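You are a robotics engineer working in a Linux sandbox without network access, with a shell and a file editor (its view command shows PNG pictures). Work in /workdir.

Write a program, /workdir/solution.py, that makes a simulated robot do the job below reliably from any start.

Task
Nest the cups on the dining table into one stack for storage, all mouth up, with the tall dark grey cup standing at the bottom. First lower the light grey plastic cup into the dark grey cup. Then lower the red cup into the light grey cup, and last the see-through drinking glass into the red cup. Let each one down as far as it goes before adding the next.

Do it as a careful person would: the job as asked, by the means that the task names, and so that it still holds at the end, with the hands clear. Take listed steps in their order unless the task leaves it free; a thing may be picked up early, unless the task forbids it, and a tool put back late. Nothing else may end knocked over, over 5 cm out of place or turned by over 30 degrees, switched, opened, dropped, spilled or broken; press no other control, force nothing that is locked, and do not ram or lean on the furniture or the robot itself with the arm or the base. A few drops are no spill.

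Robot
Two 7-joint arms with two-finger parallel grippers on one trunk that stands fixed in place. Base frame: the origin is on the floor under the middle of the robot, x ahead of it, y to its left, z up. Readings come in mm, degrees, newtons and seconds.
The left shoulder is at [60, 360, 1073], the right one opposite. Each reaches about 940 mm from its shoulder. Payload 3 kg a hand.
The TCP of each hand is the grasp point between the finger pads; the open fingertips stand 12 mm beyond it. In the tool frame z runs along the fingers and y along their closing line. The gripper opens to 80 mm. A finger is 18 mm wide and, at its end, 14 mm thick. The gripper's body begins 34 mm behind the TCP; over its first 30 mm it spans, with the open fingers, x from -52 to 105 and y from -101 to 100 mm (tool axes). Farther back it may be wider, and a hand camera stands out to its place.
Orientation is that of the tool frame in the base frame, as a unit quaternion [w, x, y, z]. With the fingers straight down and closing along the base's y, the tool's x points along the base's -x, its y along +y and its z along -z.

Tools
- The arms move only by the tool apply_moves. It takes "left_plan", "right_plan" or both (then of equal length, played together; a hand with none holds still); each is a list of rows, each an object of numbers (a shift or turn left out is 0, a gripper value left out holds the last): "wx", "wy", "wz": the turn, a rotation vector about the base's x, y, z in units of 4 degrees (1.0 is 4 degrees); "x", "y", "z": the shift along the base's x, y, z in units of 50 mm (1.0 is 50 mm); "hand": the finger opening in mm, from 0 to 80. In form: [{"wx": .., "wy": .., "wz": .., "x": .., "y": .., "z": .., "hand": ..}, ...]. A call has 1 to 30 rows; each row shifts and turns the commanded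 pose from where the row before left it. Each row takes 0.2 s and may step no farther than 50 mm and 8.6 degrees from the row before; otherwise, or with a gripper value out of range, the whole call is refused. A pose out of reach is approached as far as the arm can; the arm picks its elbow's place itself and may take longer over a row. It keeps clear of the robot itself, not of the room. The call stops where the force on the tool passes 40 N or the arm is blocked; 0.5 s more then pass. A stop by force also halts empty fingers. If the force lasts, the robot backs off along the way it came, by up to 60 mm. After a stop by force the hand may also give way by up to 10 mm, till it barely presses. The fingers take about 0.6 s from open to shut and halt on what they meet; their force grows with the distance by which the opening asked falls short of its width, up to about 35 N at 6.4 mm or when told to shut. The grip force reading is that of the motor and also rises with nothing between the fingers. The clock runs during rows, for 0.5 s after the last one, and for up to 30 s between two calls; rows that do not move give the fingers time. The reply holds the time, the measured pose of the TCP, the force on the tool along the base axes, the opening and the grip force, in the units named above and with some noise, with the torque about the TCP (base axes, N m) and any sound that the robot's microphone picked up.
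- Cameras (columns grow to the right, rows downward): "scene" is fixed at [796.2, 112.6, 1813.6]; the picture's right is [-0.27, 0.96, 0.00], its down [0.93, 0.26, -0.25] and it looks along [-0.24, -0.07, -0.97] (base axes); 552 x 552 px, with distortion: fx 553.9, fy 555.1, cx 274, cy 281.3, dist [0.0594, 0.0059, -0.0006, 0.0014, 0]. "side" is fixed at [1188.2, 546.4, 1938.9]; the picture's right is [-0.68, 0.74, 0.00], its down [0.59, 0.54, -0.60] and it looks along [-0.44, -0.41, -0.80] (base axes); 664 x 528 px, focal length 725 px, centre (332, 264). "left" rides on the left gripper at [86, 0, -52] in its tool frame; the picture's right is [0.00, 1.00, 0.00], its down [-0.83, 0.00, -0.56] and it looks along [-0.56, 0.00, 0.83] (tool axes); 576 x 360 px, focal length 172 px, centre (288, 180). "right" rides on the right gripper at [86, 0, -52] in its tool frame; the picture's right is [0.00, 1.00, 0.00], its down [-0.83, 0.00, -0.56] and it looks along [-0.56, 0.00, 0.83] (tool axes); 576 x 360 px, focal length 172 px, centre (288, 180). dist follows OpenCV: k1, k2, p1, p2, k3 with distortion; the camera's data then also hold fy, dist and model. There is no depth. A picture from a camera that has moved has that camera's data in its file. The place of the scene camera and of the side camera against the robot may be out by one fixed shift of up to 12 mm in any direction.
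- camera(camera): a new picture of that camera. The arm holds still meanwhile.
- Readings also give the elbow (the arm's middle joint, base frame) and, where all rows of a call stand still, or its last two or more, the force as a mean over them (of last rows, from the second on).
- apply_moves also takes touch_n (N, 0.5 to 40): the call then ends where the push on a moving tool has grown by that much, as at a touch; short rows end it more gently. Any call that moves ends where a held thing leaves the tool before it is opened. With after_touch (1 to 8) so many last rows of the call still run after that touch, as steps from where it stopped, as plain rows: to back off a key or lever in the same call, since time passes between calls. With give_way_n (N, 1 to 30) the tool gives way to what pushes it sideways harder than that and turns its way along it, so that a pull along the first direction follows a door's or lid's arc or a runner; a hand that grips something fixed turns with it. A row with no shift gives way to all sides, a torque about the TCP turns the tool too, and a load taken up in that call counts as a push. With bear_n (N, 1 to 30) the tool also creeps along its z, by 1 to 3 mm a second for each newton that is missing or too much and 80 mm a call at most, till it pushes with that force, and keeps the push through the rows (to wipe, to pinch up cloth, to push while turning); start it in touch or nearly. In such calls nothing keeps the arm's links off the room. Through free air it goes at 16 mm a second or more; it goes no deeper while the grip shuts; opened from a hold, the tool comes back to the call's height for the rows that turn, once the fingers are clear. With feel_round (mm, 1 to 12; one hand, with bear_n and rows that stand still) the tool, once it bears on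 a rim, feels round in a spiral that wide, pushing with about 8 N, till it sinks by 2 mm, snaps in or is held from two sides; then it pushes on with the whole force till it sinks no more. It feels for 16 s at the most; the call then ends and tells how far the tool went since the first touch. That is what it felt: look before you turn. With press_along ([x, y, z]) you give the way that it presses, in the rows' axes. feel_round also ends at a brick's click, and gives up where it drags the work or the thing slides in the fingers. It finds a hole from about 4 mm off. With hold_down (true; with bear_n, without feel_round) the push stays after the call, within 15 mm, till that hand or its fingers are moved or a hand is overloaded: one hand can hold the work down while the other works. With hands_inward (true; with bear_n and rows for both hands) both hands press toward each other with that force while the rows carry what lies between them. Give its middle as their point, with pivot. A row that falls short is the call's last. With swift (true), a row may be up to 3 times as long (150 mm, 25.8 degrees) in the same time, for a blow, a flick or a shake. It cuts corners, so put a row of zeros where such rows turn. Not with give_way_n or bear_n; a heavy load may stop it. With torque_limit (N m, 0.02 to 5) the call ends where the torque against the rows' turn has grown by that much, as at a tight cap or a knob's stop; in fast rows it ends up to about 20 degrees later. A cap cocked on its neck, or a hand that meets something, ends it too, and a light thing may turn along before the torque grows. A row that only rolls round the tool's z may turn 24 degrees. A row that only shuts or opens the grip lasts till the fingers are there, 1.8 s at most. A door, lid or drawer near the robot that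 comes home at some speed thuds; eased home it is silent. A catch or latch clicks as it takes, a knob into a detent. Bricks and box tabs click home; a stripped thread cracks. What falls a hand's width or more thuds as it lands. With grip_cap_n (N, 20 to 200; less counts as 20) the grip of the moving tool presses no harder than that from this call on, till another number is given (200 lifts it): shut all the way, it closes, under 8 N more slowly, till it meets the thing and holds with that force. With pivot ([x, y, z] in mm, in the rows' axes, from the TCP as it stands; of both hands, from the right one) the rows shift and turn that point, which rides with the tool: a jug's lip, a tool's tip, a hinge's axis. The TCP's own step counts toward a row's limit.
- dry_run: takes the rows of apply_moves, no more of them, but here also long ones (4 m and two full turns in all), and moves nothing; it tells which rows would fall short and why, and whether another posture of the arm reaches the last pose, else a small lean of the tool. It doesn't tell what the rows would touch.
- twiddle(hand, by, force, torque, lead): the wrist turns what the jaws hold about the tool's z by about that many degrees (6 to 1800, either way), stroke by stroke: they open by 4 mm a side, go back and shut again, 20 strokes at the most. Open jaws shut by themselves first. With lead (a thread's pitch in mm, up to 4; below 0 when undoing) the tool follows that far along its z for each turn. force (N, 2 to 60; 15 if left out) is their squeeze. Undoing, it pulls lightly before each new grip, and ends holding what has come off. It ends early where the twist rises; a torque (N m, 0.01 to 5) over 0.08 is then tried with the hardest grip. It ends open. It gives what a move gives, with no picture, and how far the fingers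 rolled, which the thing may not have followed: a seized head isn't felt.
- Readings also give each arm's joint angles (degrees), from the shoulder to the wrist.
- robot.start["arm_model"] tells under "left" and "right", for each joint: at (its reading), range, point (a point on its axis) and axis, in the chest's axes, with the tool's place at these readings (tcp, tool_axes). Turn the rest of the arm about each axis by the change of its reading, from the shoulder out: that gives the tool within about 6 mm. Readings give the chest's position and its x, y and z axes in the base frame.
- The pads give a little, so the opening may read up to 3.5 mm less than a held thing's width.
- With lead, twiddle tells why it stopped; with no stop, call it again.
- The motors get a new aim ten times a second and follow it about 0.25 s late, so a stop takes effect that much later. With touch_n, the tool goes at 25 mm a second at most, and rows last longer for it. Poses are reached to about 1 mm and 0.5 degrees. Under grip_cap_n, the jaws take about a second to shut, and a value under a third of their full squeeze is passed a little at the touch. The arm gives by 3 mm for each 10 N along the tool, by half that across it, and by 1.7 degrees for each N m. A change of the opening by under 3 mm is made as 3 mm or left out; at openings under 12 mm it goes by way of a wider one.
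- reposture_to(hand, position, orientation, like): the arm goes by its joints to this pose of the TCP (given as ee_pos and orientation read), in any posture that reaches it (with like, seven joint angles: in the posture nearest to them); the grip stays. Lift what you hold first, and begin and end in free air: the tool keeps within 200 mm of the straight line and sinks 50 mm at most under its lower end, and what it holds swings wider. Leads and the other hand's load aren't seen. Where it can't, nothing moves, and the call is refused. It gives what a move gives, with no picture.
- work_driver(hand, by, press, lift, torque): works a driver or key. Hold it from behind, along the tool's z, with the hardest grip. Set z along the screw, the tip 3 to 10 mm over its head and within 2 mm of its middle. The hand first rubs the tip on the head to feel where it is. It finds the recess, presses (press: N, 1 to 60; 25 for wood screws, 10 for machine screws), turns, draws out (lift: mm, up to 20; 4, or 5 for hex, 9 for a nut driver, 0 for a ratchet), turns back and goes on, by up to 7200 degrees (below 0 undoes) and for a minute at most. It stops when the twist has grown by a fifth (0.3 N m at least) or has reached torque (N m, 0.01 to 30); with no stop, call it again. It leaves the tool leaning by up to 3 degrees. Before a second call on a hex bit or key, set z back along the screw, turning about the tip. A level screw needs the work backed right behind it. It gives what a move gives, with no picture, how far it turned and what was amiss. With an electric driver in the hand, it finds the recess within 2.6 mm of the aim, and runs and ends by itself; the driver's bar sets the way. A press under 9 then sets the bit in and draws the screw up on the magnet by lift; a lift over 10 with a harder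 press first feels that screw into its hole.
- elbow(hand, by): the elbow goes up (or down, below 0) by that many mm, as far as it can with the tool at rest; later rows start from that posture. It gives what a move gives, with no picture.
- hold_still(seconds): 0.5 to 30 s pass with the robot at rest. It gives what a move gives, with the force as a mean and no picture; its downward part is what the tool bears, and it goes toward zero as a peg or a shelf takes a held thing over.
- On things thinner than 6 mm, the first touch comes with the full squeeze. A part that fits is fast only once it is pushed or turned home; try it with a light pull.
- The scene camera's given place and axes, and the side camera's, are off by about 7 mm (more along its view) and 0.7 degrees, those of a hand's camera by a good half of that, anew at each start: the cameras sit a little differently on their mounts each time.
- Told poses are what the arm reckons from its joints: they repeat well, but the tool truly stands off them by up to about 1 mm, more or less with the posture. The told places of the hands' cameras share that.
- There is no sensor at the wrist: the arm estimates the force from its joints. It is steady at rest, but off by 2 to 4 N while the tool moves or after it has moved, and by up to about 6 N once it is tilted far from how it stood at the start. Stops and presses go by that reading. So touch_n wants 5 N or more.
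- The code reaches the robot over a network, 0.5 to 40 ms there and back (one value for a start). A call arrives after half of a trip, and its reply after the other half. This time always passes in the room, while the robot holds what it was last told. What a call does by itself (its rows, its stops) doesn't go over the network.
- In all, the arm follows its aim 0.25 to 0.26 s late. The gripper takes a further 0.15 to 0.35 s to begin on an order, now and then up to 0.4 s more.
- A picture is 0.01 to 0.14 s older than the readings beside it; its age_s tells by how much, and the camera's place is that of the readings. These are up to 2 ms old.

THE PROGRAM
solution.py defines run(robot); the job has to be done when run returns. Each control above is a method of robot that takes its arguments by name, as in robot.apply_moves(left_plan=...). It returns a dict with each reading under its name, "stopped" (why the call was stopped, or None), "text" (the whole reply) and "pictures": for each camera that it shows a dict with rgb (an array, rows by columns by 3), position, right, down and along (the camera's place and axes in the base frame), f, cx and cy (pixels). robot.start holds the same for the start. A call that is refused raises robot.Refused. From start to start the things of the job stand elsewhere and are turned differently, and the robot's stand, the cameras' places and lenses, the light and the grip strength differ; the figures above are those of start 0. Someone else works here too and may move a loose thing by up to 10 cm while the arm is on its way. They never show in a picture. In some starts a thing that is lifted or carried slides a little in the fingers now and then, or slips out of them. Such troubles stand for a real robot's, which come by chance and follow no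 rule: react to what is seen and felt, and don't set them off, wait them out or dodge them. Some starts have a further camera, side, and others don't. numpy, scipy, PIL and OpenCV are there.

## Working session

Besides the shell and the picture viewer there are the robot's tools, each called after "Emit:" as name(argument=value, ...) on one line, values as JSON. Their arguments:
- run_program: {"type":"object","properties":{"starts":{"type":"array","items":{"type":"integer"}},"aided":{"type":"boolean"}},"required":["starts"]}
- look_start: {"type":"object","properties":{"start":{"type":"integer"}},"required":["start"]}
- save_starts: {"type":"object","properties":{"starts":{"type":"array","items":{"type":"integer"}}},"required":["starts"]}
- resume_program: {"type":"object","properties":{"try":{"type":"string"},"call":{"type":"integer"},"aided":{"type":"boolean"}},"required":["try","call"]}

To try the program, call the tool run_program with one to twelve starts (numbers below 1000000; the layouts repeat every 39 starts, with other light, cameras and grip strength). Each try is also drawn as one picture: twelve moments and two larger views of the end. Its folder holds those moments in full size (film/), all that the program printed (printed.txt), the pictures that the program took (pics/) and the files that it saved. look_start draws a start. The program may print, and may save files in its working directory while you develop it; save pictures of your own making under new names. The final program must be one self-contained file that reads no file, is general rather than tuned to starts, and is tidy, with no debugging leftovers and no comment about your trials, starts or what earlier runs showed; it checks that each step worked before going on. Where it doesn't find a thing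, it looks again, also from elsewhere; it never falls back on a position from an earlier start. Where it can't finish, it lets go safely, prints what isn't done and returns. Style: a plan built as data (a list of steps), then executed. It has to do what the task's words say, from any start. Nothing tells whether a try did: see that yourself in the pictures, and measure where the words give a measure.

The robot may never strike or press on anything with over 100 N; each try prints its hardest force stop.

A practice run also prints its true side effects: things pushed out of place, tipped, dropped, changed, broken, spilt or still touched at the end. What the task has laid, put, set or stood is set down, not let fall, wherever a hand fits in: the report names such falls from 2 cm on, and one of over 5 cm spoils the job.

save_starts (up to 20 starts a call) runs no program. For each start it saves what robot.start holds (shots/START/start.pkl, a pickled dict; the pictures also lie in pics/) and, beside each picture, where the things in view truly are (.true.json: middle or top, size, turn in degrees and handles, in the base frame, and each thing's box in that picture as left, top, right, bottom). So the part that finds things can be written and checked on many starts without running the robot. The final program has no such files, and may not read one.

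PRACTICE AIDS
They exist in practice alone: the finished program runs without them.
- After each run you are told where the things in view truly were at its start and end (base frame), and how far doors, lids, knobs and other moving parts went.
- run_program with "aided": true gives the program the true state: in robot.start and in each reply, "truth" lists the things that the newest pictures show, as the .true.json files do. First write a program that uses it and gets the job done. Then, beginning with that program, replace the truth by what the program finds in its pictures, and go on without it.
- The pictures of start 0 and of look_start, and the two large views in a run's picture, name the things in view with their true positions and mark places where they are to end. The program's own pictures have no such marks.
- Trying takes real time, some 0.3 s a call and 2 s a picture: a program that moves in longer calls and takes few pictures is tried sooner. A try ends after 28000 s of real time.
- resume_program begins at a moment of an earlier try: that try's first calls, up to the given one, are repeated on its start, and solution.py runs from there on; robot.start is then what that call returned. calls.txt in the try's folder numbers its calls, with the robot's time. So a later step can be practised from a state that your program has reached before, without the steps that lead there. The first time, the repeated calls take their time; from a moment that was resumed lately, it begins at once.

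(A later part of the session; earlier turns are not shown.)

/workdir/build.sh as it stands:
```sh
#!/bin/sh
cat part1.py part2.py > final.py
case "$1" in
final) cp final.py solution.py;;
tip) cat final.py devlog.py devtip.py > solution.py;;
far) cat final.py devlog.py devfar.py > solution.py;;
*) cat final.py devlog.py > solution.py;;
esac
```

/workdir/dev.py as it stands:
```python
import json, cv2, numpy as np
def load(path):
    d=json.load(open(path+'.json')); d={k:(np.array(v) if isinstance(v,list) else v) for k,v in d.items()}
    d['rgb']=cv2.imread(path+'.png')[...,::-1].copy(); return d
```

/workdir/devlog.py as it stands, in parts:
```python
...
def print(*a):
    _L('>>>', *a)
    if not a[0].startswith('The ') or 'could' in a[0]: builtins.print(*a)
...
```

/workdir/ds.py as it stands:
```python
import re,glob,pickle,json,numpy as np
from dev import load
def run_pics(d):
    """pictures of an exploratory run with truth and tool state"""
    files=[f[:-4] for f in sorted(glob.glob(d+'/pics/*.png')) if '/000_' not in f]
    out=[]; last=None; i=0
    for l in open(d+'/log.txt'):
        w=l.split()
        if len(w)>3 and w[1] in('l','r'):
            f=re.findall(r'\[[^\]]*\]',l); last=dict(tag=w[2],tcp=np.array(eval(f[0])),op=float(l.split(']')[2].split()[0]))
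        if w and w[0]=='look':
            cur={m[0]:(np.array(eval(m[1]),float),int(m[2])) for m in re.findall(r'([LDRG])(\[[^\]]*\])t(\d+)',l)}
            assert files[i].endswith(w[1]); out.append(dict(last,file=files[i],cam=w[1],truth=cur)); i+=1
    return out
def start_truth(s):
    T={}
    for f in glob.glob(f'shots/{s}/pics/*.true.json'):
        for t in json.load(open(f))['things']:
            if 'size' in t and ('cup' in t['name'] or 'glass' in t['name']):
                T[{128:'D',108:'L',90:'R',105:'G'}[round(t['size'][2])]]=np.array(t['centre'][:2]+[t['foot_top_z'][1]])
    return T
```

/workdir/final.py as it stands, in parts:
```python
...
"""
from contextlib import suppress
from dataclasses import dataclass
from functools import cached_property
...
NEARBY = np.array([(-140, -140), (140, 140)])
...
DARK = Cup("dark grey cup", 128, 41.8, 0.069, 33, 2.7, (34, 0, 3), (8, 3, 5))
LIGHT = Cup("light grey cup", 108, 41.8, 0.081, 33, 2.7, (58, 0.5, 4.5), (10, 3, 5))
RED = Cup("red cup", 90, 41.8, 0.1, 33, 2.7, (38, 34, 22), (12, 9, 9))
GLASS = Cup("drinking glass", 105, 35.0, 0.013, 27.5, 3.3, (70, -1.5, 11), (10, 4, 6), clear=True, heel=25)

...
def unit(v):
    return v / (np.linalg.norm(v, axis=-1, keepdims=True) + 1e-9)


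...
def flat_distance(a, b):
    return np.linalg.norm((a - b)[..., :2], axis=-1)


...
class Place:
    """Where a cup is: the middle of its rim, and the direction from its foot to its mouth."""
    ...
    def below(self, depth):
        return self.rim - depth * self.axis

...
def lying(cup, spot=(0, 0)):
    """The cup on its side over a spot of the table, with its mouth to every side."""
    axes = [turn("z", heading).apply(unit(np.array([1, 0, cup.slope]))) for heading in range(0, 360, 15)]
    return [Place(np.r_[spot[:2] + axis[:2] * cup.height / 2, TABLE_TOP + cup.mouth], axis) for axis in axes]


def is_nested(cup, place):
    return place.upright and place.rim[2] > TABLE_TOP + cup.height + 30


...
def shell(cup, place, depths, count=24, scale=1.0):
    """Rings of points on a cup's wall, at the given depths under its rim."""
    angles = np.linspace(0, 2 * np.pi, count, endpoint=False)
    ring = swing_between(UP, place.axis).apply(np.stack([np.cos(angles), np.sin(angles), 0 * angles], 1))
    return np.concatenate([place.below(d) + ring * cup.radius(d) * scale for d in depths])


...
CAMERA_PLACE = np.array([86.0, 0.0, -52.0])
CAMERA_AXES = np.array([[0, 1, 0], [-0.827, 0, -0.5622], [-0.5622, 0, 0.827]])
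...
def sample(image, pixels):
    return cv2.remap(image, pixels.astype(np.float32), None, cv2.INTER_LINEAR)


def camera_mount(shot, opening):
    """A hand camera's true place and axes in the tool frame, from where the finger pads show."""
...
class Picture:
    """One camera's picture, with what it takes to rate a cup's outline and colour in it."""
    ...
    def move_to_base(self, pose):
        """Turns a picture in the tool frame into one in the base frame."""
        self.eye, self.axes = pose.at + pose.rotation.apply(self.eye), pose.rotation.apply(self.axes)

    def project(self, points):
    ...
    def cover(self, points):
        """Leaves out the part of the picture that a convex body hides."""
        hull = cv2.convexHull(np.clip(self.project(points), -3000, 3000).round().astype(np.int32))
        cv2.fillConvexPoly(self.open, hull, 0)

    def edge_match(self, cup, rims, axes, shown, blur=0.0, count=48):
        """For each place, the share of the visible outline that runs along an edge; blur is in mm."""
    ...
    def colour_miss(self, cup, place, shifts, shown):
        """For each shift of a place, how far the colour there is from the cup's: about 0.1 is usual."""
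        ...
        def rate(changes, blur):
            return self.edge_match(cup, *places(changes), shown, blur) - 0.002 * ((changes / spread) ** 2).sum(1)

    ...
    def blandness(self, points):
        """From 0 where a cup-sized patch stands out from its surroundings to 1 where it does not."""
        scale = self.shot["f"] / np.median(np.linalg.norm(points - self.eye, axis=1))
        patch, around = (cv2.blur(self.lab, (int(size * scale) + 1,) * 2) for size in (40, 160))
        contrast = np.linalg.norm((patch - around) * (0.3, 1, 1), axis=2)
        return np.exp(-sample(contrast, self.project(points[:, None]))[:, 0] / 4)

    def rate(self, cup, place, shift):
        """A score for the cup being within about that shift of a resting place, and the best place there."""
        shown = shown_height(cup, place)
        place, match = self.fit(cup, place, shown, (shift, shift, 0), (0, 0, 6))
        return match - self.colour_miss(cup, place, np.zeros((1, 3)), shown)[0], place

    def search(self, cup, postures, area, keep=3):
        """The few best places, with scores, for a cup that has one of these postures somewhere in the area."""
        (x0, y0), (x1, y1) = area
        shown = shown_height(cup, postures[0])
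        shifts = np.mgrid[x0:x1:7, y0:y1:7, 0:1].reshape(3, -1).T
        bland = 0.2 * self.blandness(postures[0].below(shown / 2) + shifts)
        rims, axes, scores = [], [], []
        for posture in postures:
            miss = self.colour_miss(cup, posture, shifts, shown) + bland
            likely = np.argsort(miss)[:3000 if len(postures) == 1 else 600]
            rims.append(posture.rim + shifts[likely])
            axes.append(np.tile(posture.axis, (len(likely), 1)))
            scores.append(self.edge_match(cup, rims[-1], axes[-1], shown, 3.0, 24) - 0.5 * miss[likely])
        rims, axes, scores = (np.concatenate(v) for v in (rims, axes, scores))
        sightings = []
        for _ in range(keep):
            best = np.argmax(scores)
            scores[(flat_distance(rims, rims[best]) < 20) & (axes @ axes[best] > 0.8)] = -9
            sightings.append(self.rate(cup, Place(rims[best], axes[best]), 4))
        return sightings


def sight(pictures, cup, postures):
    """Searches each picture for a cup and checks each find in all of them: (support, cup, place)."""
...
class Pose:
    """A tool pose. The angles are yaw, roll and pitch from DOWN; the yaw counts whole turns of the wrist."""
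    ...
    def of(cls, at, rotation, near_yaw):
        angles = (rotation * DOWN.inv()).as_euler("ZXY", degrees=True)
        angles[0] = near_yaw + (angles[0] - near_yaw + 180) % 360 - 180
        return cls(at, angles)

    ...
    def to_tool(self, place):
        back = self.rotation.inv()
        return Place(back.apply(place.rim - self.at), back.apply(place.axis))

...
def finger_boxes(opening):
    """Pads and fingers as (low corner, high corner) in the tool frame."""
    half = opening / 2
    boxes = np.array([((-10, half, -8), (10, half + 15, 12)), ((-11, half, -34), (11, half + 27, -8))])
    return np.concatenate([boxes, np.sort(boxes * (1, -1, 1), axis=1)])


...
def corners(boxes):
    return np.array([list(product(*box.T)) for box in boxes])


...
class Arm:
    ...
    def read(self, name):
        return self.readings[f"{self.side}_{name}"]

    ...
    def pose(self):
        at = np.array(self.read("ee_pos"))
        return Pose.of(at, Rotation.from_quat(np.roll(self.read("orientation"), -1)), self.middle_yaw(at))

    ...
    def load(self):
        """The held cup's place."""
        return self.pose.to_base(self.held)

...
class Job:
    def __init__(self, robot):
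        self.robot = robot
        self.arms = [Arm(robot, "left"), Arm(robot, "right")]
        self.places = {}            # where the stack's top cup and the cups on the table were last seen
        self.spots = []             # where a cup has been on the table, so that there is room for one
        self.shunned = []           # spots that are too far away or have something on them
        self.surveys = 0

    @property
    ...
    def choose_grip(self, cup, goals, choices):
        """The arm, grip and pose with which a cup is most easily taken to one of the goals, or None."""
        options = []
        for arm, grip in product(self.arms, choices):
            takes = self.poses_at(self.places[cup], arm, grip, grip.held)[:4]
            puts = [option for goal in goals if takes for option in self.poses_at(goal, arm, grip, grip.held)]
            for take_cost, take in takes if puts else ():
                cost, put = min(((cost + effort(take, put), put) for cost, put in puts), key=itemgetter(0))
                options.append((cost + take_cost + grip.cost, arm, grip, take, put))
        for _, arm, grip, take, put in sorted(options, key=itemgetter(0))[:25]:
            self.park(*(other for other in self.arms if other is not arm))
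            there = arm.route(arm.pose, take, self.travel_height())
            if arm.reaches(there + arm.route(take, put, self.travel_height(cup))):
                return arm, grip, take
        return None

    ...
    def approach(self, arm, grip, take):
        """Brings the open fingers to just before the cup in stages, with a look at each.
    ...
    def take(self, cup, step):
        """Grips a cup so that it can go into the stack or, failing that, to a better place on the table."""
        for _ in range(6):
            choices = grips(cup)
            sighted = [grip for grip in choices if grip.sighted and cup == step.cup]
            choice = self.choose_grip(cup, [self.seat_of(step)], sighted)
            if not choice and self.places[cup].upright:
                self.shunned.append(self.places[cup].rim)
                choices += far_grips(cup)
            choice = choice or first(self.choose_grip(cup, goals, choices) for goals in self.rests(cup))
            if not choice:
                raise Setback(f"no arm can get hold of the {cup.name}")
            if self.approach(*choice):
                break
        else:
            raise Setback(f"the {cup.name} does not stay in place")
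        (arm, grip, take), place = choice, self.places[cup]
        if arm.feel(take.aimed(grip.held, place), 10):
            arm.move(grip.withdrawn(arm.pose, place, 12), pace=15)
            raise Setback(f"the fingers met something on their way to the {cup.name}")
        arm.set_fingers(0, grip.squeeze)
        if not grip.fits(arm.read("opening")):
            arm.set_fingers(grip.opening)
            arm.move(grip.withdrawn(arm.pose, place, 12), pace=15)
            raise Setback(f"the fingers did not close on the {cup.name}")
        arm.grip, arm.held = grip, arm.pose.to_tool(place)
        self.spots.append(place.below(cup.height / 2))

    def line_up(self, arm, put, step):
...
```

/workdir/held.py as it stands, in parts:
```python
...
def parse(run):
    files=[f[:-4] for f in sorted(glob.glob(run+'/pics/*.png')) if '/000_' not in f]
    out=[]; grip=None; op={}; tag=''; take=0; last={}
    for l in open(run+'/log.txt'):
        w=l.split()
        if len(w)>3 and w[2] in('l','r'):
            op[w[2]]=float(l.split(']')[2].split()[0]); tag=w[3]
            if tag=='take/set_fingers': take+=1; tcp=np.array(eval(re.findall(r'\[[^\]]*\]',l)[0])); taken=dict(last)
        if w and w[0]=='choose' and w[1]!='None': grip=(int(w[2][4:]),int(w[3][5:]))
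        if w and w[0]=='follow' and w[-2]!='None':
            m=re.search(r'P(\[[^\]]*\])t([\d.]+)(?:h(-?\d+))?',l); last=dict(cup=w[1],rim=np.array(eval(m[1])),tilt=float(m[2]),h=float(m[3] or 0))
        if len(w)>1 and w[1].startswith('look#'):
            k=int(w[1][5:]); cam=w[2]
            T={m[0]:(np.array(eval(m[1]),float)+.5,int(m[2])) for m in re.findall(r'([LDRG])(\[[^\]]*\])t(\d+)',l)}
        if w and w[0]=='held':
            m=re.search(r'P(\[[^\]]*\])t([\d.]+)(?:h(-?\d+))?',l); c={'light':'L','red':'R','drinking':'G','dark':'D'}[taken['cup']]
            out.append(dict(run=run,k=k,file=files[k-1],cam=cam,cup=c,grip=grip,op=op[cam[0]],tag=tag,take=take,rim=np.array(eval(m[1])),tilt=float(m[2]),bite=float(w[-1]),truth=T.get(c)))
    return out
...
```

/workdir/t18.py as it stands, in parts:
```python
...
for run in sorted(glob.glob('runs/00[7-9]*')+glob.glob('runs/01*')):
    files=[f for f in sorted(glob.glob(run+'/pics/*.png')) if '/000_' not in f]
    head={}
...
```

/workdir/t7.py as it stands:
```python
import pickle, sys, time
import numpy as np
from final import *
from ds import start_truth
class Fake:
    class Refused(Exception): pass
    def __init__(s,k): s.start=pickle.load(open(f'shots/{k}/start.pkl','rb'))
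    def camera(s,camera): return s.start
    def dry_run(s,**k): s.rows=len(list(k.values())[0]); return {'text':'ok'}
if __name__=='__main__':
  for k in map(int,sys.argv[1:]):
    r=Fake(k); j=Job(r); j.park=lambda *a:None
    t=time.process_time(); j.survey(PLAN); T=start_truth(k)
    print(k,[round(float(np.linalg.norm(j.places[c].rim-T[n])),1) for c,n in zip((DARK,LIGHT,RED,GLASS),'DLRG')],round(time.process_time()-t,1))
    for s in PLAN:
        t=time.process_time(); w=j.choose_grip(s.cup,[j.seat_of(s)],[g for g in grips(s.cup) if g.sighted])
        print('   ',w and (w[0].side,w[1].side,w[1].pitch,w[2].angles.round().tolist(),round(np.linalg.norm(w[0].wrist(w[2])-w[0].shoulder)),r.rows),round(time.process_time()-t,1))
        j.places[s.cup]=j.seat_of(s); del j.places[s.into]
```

View /workdir/sheet3005.png

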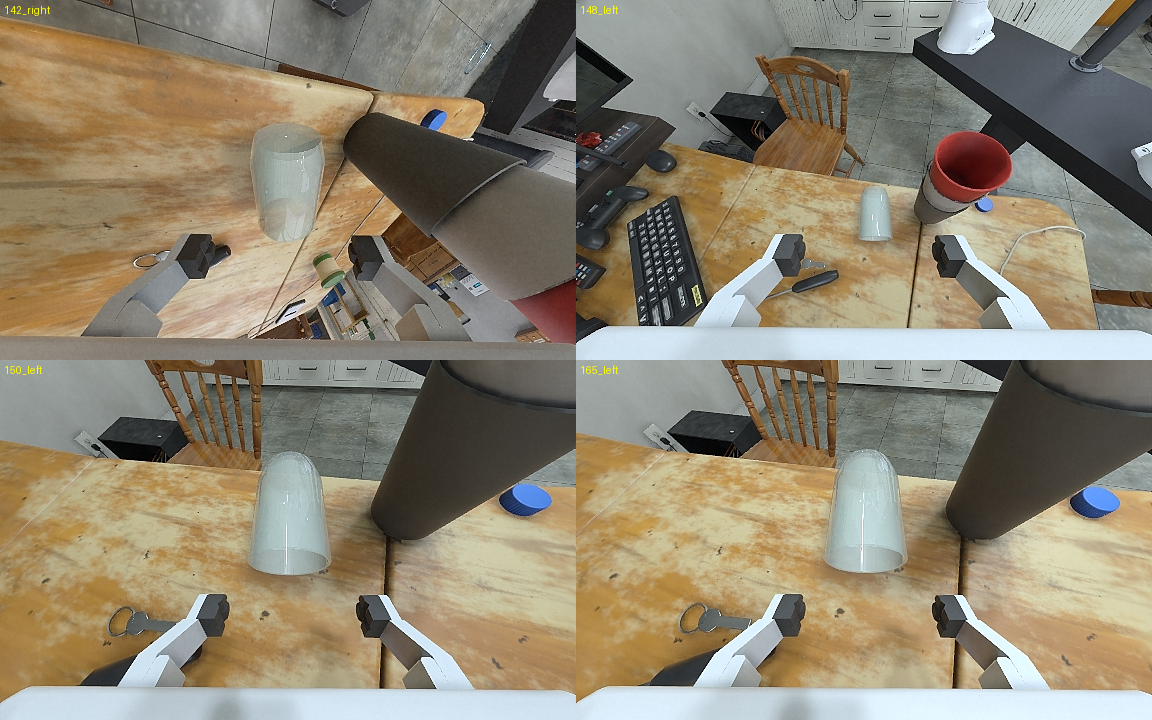

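```bash
cd /workdir && cat > t31.py <<'EOF'
import sys
from final import *
from dev import load
def pose_of(shot):
    A=np.array([shot['right'],shot['down'],shot['along']]); R=Rotation.from_matrix(A.T@CAMERA_AXES)
    return Pose.of(shot['position']-R.apply(CAMERA_PLACE),R,0)
def pic(run,n,op=80):
    shot=load(f'{run}/pics/{n}'); p=Picture(shot,*camera_mount(load(f'{run}/pics/000_{n[4:]}'),80))
    for box in corners(finger_boxes(op)): p.cover(box)
    p.move_to_base(pose_of(shot)); return p
def lab_at(p,cup,place,shown):
    pixels=p.project(shell(cup,place,np.array([0,.35,.7])*shown,7,.7)[None]); lab=sample(p.lab,pixels)[0]
    return (lab.mean(0)+lab.std(0)*(1.2,0,0)).round(1)
if __name__=='__main__':
    run='runs/021_start3005'
    for n in ('142_right','148_left','150_left','165_left','181_left','195_left','210_left'):
        p=pic(run,n)
        for score,place in p.search(GLASS,lying(GLASS),np.array([709,79])+NEARBY)[:2]:
            miss=p.colour_miss(GLASS,place,np.zeros((1,3)),105)[0]
            print(n,'score',round(score,2),'match',round(score+miss,2),'miss',round(miss,2),lab_at(p,GLASS,place,105),place.below(52).round(),round(np.degrees(np.arctan2(place.axis[1],place.axis[0]))))
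EOF
export OMP_NUM_THREADS=1 OPENBLAS_NUM_THREADS=1; python3 t31.py
```

```text
142_right score 0.53 match 0.58 miss 0.05 [76.4 -3.5  4.4] [708.  80. 794.] 60
142_right score 0.53 match 0.58 miss 0.05 [76.4 -3.5  4.4] [708.  80. 794.] 60
148_left score 0.47 match 0.62 miss 0.15 [79.2 -6.1 -0.8] [709.  81. 794.] 60
148_left score 0.43 match 0.52 miss 0.09 [77.9  1.4 13.6] [652. 210. 794.] 46
150_left score 0.26 match 0.31 miss 0.05 [79.7 -3.9  5.4] [718.  94. 794.] 61
150_left score 0.23 match 0.26 miss 0.03 [77.7 -3.3  7.8] [726. 107. 794.] 58
165_left score 0.23 match 0.31 miss 0.08 [84.3 -3.9  5.9] [718.  94. 794.] 60
165_left score 0.17 match 0.17 miss 0.0 [72.8 -1.5 11. ] [649.  96. 794.] -117
181_left score 0.22 match 0.29 miss 0.08 [84.2 -3.5  5.5] [720.  96. 794.] 60
181_left score 0.18 match 0.18 miss 0.0 [67.7 -1.5 10.5] [648.  94. 794.] -117
195_left score 0.22 match 0.32 miss 0.1 [86.3 -4.2  5.9] [718.  94. 794.] 60
195_left score 0.16 match 0.17 miss 0.01 [75.2 -1.7 10.6] [648.  94. 794.] -118
210_left score 0.22 match 0.29 miss 0.07 [83.  -3.5  5.7] [720.  96. 794.] 60
210_left score 0.19 match 0.19 miss 0.0 [68.2 -1.5 10.4] [648.  99. 794.] -120
```

```bash
cd /workdir && cat > t32.py <<'EOF'
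from t31 import *
run='runs/021_start3005'
true=lying(GLASS,np.array([709.,80]))[4]
for n in ('150_left','165_left','181_left','195_left','210_left'):
    p=pic(run,n)
    score,place=p.rate(GLASS,true,4); miss=p.colour_miss(GLASS,place,np.zeros((1,3)),105)[0]
    (x0,y0),(x1,y1)=np.array([709,79])+NEARBY
    shifts=np.mgrid[x0:x1:7,y0:y1:7,0:1].reshape(3,-1).T; post=lying(GLASS)[4]
    m=p.colour_miss(GLASS,post,shifts,105); b=.2*p.blandness(post.below(52)+shifts); k=np.argmin(flat_distance(shifts,place.below(52)))
    e=p.edge_match(GLASS,post.rim+shifts,np.tile(post.axis,(len(shifts),1)),105,3.,24)
    print(n,'score',round(score,2),'match',round(score+miss,2),'miss',round(miss,2),lab_at(p,GLASS,place,105),place.below(52).round(),'rank',((m+b)<(m+b)[k]).sum(),'bland',b[k].round(2),'coarse',e[k].round(2),e.max().round(2))
EOF
export OMP_NUM_THREADS=1 OPENBLAS_NUM_THREADS=1; python3 t32.py
```

```text
150_left score 0.4 match 0.56 miss 0.16 [79.4 -6.3 -1.1] [709.  79. 794.] rank 923 bland 0.0 coarse 0.27 0.27
165_left score 0.38 match 0.57 miss 0.19 [84.7 -6.5 -1.1] [709.  79. 794.] rank 969 bland 0.0 coarse 0.28 0.28
181_left score 0.38 match 0.55 miss 0.18 [84.  -6.  -0.7] [710.  78. 794.] rank 885 bland 0.0 coarse 0.27 0.27
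195_left score 0.36 match 0.57 miss 0.21 [86.3 -6.7 -1.1] [710.  79. 794.] rank 1041 bland 0.0 coarse 0.27 0.27
210_left score 0.39 match 0.56 miss 0.17 [82.  -6.1 -0.9] [710.  79. 794.] rank 916 bland 0.0 coarse 0.27 0.27
```

```bash
cd /workdir && cat devlog.py | head -60; cat devtip.py; grep -h 'follow drinking' runs/017_start235/log.txt | head -8 | cut -c1-170
```

```text
# ======== DEV ONLY
import builtins, time, traceback
_log = None
def _L(*a):
    builtins.print(*a, file=_log, flush=True)
def _fmt(v):
    if isinstance(v, Place): return f"P{v.rim.round(1).tolist()}t{v.tilt:.1f}" + (f"h{np.degrees(np.arctan2(v.axis[1], v.axis[0])):.0f}" if v.tilt > 3 else "")
    if isinstance(v, Pose): return f"@{v.at.round().tolist()}{v.angles.round().tolist()}"
    if isinstance(v, tuple) and len(v) == 3: return f"{v[0].side} side{v[1].side} pitch{v[1].pitch} {_fmt(v[2])} stretch {np.linalg.norm(v[0].wrist(v[2])-v[0].shoulder):.0f}"
    if isinstance(v, tuple): return ' '.join(map(_fmt, v))
    return str(v)
def _truth(r):
    s = ''
    for t in r.get('truth', []):
        if 'size' in t and ('cup' in t['name'] or 'glass' in t['name']):
            h = round(max(t['size'])); k = {128: 'D', 108: 'L', 90: 'R', 105: 'G'}.get(h, '?')
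            s += f" {k}{[int(v) for v in np.array(t['centre']) + UP * h / 2]}t{t['tilt']}" if t['tilt'] < 20 else f" {k}mid{t['centre']}t{t['tilt']}"
    return s
class _Proxy:
    def __init__(s, robot): s.r = robot; s.start = robot.start; s.Refused = robot.Refused; s.n = 0; s.pics = 0
    def apply_moves(s, **k):
        s.n += 1
        r = s.r.apply_moves(**k); a = 'left' if 'left_plan' in k else 'right'
        extra = [l for l in r['text'].split('\n') if not l.startswith(('left', 'right', 'chest', 'time')) and 'stopped' not in l]
        st = traceback.extract_stack(); tag = '/'.join(f.name for f in st if f.name not in ('play','apply_moves','run','_run','execute','advance','w','<genexpr>') and 'solution' in f.filename)
        _L(f"{s.n:3d} {r['time_s']:6.1f}", a[0], tag, r[a + '_ee_pos'], r[a + '_ft_force'], r[a + '_opening'], ('TOUCH' if 'as much as' in (r['stopped'] or '') else (r['stopped'] or '')[:110]), extra or '')
        return r
    def camera(s, **k):
        s.n += 1; s.pics += 1; r = s.r.camera(**k); t = _truth(r); _L(f"{s.n:3d}    look#{s.pics}", k['camera'], t); return r
    def dry_run(s, **k):
        s.n += 1; r = s.r.dry_run(**k); _L(f"{s.n:3d}    dry", len(list(k.values())[0]), r['text'][:260].replace('\n', ' ')); return r
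    def __getattr__(s, name):
        def f(**k):
            s.n += 1; r = getattr(s.r, name)(**k); _L(f"{s.n:3d}   ", name, k, r['stopped']); return r
        return f
def _wrap(cls, name, after):
    f = getattr(cls, name)
    def w(self, *a, **k):
        t = time.process_time(); out = f(self, *a, **k); after(self, out, time.process_time() - t, *a); return out
    setattr(cls, name, w)
_wrap(Job, 'follow', lambda s, o, t, cup, *a: _L('         follow', cup.name, None if o is None else round(o, 1), _fmt(s.places[cup])))
_wrap(Job, 'choose_put', lambda s, o, t, *a: _L('         put', _fmt(o), f'{t:.1f}s'))
_wrap(Job, 'choose_grip', lambda s, o, t, *a: _L('         choose', _fmt(o), f'{t:.1f}s'))
_wrap(Job, 'survey', lambda s, o, t, *a: _L('         survey', {c.name[0:4]: _fmt(p) for c, p in s.places.items()}, f'{t:.1f}s'))
_wrap(Job, 'let_down', lambda s, o, t, *a: _L('         excess', round(o, 1)))
_wrap(Arm, 'look', lambda s, o, t, *a: s.grip and _L('         held', _fmt(s.pose.to_base(s.held)), 'bite', round((s.held.rim - PAD_MIDDLE) @ s.held.axis, 1)))
_wrap(Picture, 'search', lambda s, o, t, cup, postures, area, *a: area is not WORK_AREA and _L('           sc', [round(float(x[0]), 2) for x in o]))
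import sys
_wrap(Picture, 'fit', lambda s, o, t, cup, *a: sys._getframe(2).f_code.co_name == 'line_up' and _L('         over', _fmt(o[0]), round(o[1], 2)))
_sight = sight
def sight(pictures, cup, postures):
    o = _sight(pictures, cup, postures)
    _L('           sight', cup.name, len(postures), [(round(float(s), 2), _fmt(p)) for s, _, p in sorted(o, key=lambda x: -x[0])[:1] + [x for x in sorted(o, key=lambda x: -x[0]) if np.linalg.norm(x[2].rim - max(o, key=lambda x: x[0])[2].rim) > 40][:1]])
    return o
def print(*a):
    _L('>>>', *a)
    if not a[0].startswith('The ') or 'could' in a[0]: builtins.print(*a)
_run = run

def _run(robot):
    rng = np.random.default_rng(int(abs(sum(robot.start['left_ee_pos'])) * 10) + SALT)
    k = int(rng.choice(WHICH)); cup = PLAN[k].cup
    job = Job(robot); job.survey(PLAN)
    if k: job.execute(PLAN[:k])
    place = job.places[cup]; ob = job.obstacles(cup)
    for _ in range(40):
        heading = rng.uniform(-180, 180); d = turn('z', heading).apply([1, 0, 0])
        if min(flat_distance(place.rim + d * s, ob).min() for s in (60, 120)) < 45 or (d[0] + d[1] < -0.5 and abs(place.rim[1]) < 200): continue
        axis = d * np.sin(0.66) + UP * np.cos(0.66)
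        goal = Place(np.r_[place.rim[:2] + 10 * d[:2], TABLE_TOP + 24] + axis * cup.height, axis)
        if job.choose_grip(cup, [goal], [g for g in grips(cup) if g.sighted]): break
    builtins.print('tip', cup.name, round(heading)); _L('TIP', cup.name, heading)
    job.seat_of = lambda step: goal
    try:
        job.take(cup, PLAN[k]); del job.seat_of
        arm = job.carrier; grip = arm.grip
        put = job.choose_put(arm, [goal])[0]; job.travel(arm, put, 25)
        arm.set_fingers(grip.opening); arm.move(arm.pose.shifted(axis * 50), pace=30); job.rise(arm)
    except Setback as e: _L(e)
    job.__dict__.pop('seat_of', None)
    _L('TIPPED'); job.survey(PLAN[k:])
    undone = job.execute(PLAN[k:]); job.clear_away(); builtins.print('undone', len(undone))
SALT, WHICH = 0, [0, 1, 2]
         follow drinking glass 3.6 P[835.1, -48.6, 865.0]t0.0
         follow drinking glass 2.6 P[837.7, -48.4, 865.0]t0.0
         follow drinking glass 0.9 P[836.8, -48.4, 865.0]t0.0
         follow drinking glass 56.6 P[891.2, -64.0, 864.8]t2.0
         follow drinking glass 25.2 P[915.3, -71.4, 865.0]t0.0
         follow drinking glass 0.8 P[916.1, -71.6, 865.0]t0.0
         follow drinking glass 1.9 P[914.4, -71.1, 864.3]t1.0
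         follow drinking glass 0.4 P[914.2, -71.0, 864.6]t1.0
```

```bash
cd /workdir && cat > t33.py <<'EOF'
from t31 import *
import glob,re,os,pickle
CUPS={'light':LIGHT,'red':RED,'drinking':GLASS,'dark':DARK}
out=[]
for run in sorted(glob.glob('runs/0*_*')):
    if not os.path.exists(run+'/log.txt') or int(run[5:8])<7: continue
    files=[f.split('/')[-1][:-4] for f in sorted(glob.glob(run+'/pics/*.png')) if '/000_' not in f]
    mounts={}; k=None
    for l in open(run+'/log.txt'):
        w=l.split()
        if len(w)>1 and w[1].startswith('look#'): k=int(w[1][5:])
        if w and w[0]=='follow' and w[-2]!='None' and k and k<=len(files):
            m=re.search(r'P(\[[^\]]*\])t([\d.]+)(?:h(-?\d+))?',l); cup=CUPS[w[1]]
            rim=np.array(eval(m[1])); t=np.radians(float(m[2])); h=np.radians(float(m[3] or 0))
            place=Place(rim,np.array([np.sin(t)*np.cos(h),np.sin(t)*np.sin(h),np.cos(t)])); n=files[k-1]
            if n[4:] not in ('left','right') or is_nested(cup,place): continue
            if cup!=GLASS and place.upright and k%4: continue
            shot=load(f'{run}/pics/{n}')
            if n[4:] not in mounts: mounts[n[4:]]=camera_mount(load(f'{run}/pics/000_{n[4:]}'),80)
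            p=Picture(shot,*mounts[n[4:]])
            for box in corners(finger_boxes(80)): p.cover(box)
            p.move_to_base(pose_of(shot))
            px=p.project(shell(cup,place,np.array([0,.35,.7])*cup.height,7,.7)[None])
            if sample(p.open,px).mean()<.8: continue
            view=np.degrees(np.arccos(unit(p.eye-place.below(cup.height/2))@place.axis))
            out.append((run[5:],n,w[1],place.upright,view,lab_at(p,cup,place,cup.height),p.edge_match(cup,place.rim[None],place.axis[None],cup.height)[0],p.colour_miss(cup,place,np.zeros((1,3)),cup.height)[0]))
pickle.dump(out,open('/tmp/t33.pkl','wb'))
np.set_printoptions(suppress=True)
for c in CUPS:
    for lo,hi in ((0,20),(20,40),(40,60),(60,180)):
        A=np.array([np.r_[o[5],o[6],o[7]] for o in out if o[2]==c and lo<=o[4]<hi])
        if len(A): print(c,(lo,hi),len(A),'mean',A.mean(0).round(2),'sd',A[:,:3].std(0).round(1),'lo',A[:,:3].min(0),'hi',A[:,:3].max(0),'miss max',A[:,4].max().round(2),'score min',(A[:,3]-A[:,4]).min().round(2))
EOF
export OMP_NUM_THREADS=1 OPENBLAS_NUM_THREADS=1; python3 t33.py
```

```text
light (20, 40) 21 mean [55.94  0.31  3.66  0.7   0.03] sd [8.5 1.3 1.8] lo [43.5 -3.2  0. ] hi [73.4  2.5  6.8] miss max 0.09 score min 0.55
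light (40, 60) 2 mean [87.5   0.2   4.35  0.56  0.22] sd [1.4 0.1 0.1] lo [86.1  0.1  4.3] hi [88.9  0.3  4.4] miss max 0.25 score min 0.26
light (60, 180) 5 mean [68.76  0.38  7.62  0.77  0.08] sd [11.5  0.2  1.8] lo [55.7  0.1  5.4] hi [89.8  0.8 10.5] miss max 0.25 score min 0.54
red (0, 20) 9 mean [35.56 27.48 15.97  0.68  0.03] sd [4.  0.9 1. ] lo [27.9 25.6 14.3] hi [40.8 28.6 17.2] miss max 0.06 score min 0.26
red (20, 40) 29 mean [39.76 31.48 20.4   0.6   0.01] sd [4.6 3.3 2.9] lo [30.4 26.2 14.9] hi [50.8 38.4 25.8] miss max 0.04 score min 0.44
red (40, 60) 15 mean [41.77 31.49 21.55  0.52  0.03] sd [5.7 6.4 4.1] lo [35.5 10.2 10. ] hi [54.  39.3 27.4] miss max 0.24 score min 0.15
red (60, 180) 1 mean [42.8  36.   23.3   0.77  0.01] sd [0. 0. 0.] lo [42.8 36.  23.3] hi [42.8 36.  23.3] miss max 0.01 score min 0.77
drinking (0, 20) 228 mean [68.89 -0.26 11.47  0.61  0.02] sd [6.4 1.6 3.2] lo [47.7 -4.   1.9] hi [84.9  3.4 21.4] miss max 0.14 score min 0.31
drinking (20, 40) 67 mean [67.89 -0.76 11.3   0.54  0.02] sd [5.6 1.8 3.1] lo [56.1 -4.2  4.8] hi [85.5  5.  19.9] miss max 0.11 score min 0.24
drinking (40, 60) 100 mean [73.18 -2.28  6.88  0.41  0.04] sd [6.8 1.6 4.2] lo [54.6 -8.1 -3.4] hi [88.7  2.3 16.6] miss max 0.22 score min -0.15
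drinking (60, 180) 111 mean [76.83 -2.99  7.27  0.42  0.06] sd [9.  1.6 3.7] lo [53.4 -5.7 -4.1] hi [94.9  1.7 14.1] miss max 0.19 score min -0.12
dark (0, 20) 16 mean [18.18 -0.24  1.02  0.66  0.11] sd [5.4 0.4 0.8] lo [12.2 -0.9 -0.6] hi [29.7  0.4  2.2] miss max 0.19 score min 0.39
dark (20, 40) 2 mean [36.95  0.8   4.75  0.7   0.03] sd [6.8 0.3 0.5] lo [30.2  0.5  4.3] hi [43.7  1.1  5.2] miss max 0.04 score min 0.58
dark (40, 60) 8 mean [40.75  1.    5.6   0.48  0.07] sd [8.1 1.2 2.3] lo [29.4 -1.4  1.8] hi [50.3  2.4  9.7] miss max 0.15 score min 0.12
```

```bash
cd /workdir && cp final.py final_v4.py && python3 - <<'EOF'
def sub(path,*pairs):
    s=open(path).read()
    for old,new in pairs:
        assert s.count(old)==1,(old,s.count(old))
        s=s.replace(old,new)
    open(path,'w').write(s)
sub('part1.py',
 ("(70, -1.5, 11), (10, 4, 6)","(73, -2.5, 8), (11, 4, 8)"),
 ("likely = np.argsort(miss)[:3000 if len(postures) == 1 else 600]","likely = np.argsort(miss)[:600 if len(postures) * len(shifts) > 100_000 else 3000]"))
sub('part2.py',
 ("""        self.surveys = 0
""","""        self.tried = Counter()      # how often each arm and each grip was sent out since a cup was last taken
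        self.surveys = 0
"""),
 ("""                options.append((cost + take_cost + grip.cost, arm, grip, take, put))
""","""                repeats = self.tried[arm] ** 2 + self.tried[grip] ** 2
                options.append((cost + take_cost + grip.cost + repeats / 2, arm, grip, take, put))
"""),
 ("""            if self.approach(*choice):
""","""            self.tried.update(choice[:2])
            if self.approach(*choice):
"""),
 ("""        arm.grip, arm.held = grip, arm.pose.to_tool(place)
""","""        arm.grip, arm.held = grip, arm.pose.to_tool(place)
        self.tried.clear()
"""))
sub('part1.py',("from contextlib import suppress\n","from collections import Counter\nfrom contextlib import suppress\n"))
EOF
cat part1.py part2.py > final.py
export OMP_NUM_THREADS=1 OPENBLAS_NUM_THREADS=1; time python3 t31.py | awk 'NR%2==1'; python3 t32.py; cat t20.py
```

```text
142_right score 0.57 match 0.58 miss 0.01 [76.4 -3.5  4.4] [708.  80. 794.] 60
148_left score 0.56 match 0.62 miss 0.06 [79.2 -6.1 -0.8] [709.  81. 794.] 60
150_left score 0.5 match 0.56 miss 0.06 [79.4 -6.3 -1.1] [709.  79. 794.] 60
165_left score 0.49 match 0.57 miss 0.09 [84.7 -6.5 -1.1] [709.  79. 794.] 60
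181_left score 0.48 match 0.55 miss 0.07 [83.7 -6.  -0.7] [710.  78. 794.] 60
195_left score 0.48 match 0.57 miss 0.1 [86.3 -6.7 -1.1] [710.  79. 794.] 60
210_left score 0.49 match 0.56 miss 0.07 [81.9 -6.2 -0.9] [710.  79. 794.] 60
150_left score 0.5 match 0.56 miss 0.06 [79.4 -6.3 -1.1] [709.  79. 794.] rank 244 bland 0.0 coarse 0.27 0.27
165_left score 0.49 match 0.57 miss 0.09 [84.7 -6.5 -1.1] [709.  79. 794.] rank 337 bland 0.0 coarse 0.28 0.28
181_left score 0.48 match 0.55 miss 0.07 [84.  -6.  -0.7] [710.  78. 794.] rank 237 bland 0.0 coarse 0.27 0.27
195_left score 0.48 match 0.57 miss 0.1 [86.3 -6.7 -1.1] [710.  79. 794.] rank 444 bland 0.0 coarse 0.27 0.27
210_left score 0.49 match 0.56 miss 0.07 [82.  -6.1 -0.9] [710.  79. 794.] rank 258 bland 0.0 coarse 0.27 0.27
from t7 import *
bad=0
for k in range(int(sys.argv[1]),39,2):
    r=Fake(k); j=Job(r); j.park=lambda *a:None; j.travel=lambda *a:None
    j.survey(PLAN); T=start_truth(k)
    print(k,j.surveys,[round(float(np.linalg.norm(j.places[c].rim-T[n])),1) for c,n in zip((DARK,LIGHT,RED,GLASS),'DLRG')],end=' | ',flush=True)
real	0m13.556s
user	0m10.815s
sys	0m1.046s
```

```bash
cd /workdir && sed -n 1,22p t7.py; cat > t34.py <<'EOF'
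import sys,glob,os,importlib,pickle
import numpy as np
from dev import load
from t7 import start_truth
import t31, final as F, dataclasses
OLD=dataclasses.replace(F.GLASS,colour=(70,-1.5,11),colour_spread=(10,4,6))
half=int(sys.argv[1]); seen=set(); runs=[]
for run in sorted(glob.glob('runs/01[3-9]_*')+glob.glob('runs/02*_*')):
    k=int(run.split('start')[1])
    if k not in seen: seen.add(k); runs.append((run,k))
out=[]
for run,k in runs[half::2]:
    P=[t31.pic(run,'000_left'),t31.pic(run,'000_right')]+[F.Picture(load(f'{run}/pics/000_{n}')) for n in ('scene','side') if os.path.exists(f'{run}/pics/000_{n}.png')]
    T=start_truth(k%39); row=[k,len(P)]
    for cup in (OLD,F.GLASS):
        S=F.sight(P,cup,[F.Place((760+105)*F.UP,F.UP)])
        good=max([s for s,_,p in S if np.linalg.norm(p.rim-T['G'])<20],default=0)
        false=max([s for s,_,p in S if all(np.linalg.norm(p.rim-t)>38 for t in T.values())],default=0)
        other=max([s for s,_,p in S if any(np.linalg.norm(p.rim-T[n])<=38 for n in 'DLR')],default=0)
        row+=[good,false,other]
    out.append(row)
pickle.dump(out,open(f'/tmp/t34_{half}.pkl','wb'))
EOF
export OMP_NUM_THREADS=1 OPENBLAS_NUM_THREADS=1; timeout 560 python3 t34.py 0 & timeout 560 python3 t34.py 1; wait; python3 - <<'EOF'
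import pickle,numpy as np
np.set_printoptions(suppress=True,linewidth=150)
A=np.array([r for h in (0,1) for r in pickle.load(open(f'/tmp/t34_{h}.pkl','rb'))],float)
print(len(A),'mean',A[:,2:].mean(0).round(2))
for name,c in (('old',2),('new',5)):
    m=A[:,c]-A[:,c+1]; print(name,'good min',A[:,c].min().round(2),'false max',A[:,c+1].max().round(2),'other max',A[:,c+2].max().round(2),'margins',np.sort(m)[:6].round(2))
print(A[np.argsort(A[:,5]-A[:,6])[:6]].round(2))
EOF
```

```text
import pickle, sys, time
import numpy as np
from final import *
from ds import start_truth
class Fake:
    class Refused(Exception): pass
    def __init__(s,k): s.start=pickle.load(open(f'shots/{k}/start.pkl','rb'))
    def camera(s,camera): return s.start
    def dry_run(s,**k): s.rows=len(list(k.values())[0]); return {'text':'ok'}
if __name__=='__main__':
  for k in map(int,sys.argv[1:]):
    r=Fake(k); j=Job(r); j.park=lambda *a:None
    t=time.process_time(); j.survey(PLAN); T=start_truth(k)
    print(k,[round(float(np.linalg.norm(j.places[c].rim-T[n])),1) for c,n in zip((DARK,LIGHT,RED,GLASS),'DLRG')],round(time.process_time()-t,1))
    for s in PLAN:
        t=time.process_time(); w=j.choose_grip(s.cup,[j.seat_of(s)],[g for g in grips(s.cup) if g.sighted])
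        print('   ',w and (w[0].side,w[1].side,w[1].pitch,w[2].angles.round().tolist(),round(np.linalg.norm(w[0].wrist(w[2])-w[0].shoulder)),r.rows),round(time.process_time()-t,1))
        j.places[s.cup]=j.seat_of(s); del j.places[s.into]
83 mean [1.02 0.01 0.01 1.02 0.02 0.02]
old good min 0.75 false max 0.28 other max 0.27 margins [0.65 0.75 0.76 0.77 0.8  0.82]
new good min 0.7 false max 0.29 other max 0.33 margins [0.67 0.7  0.78 0.79 0.79 0.81]
[[2046.      4.      0.93    0.28    0.      0.96    0.29    0.  ]
 [2067.      3.      0.75    0.      0.      0.7     0.      0.  ]
 [3007.      4.      0.85    0.      0.      0.78    0.      0.  ]
 [2051.      3.      0.77    0.      0.      0.79    0.      0.  ]
 [ 219.      4.      1.      0.2     0.12    0.96    0.16    0.  ]
 [ 204.      3.      0.85    0.      0.      0.81    0.      0.  ]]
```

```bash
cd /workdir && sed -i 's/^SALT, WHICH = .*/SALT, WHICH = 7, [2]/' devtip.py && ./build.sh tip && python3 -c "import ast;ast.parse(open('solution.py').read())" && tail -n 2 solution.py
```

```text
    undone = job.execute(PLAN[k:]); job.clear_away(); builtins.print('undone', len(undone))
SALT, WHICH = 7, [2]
```

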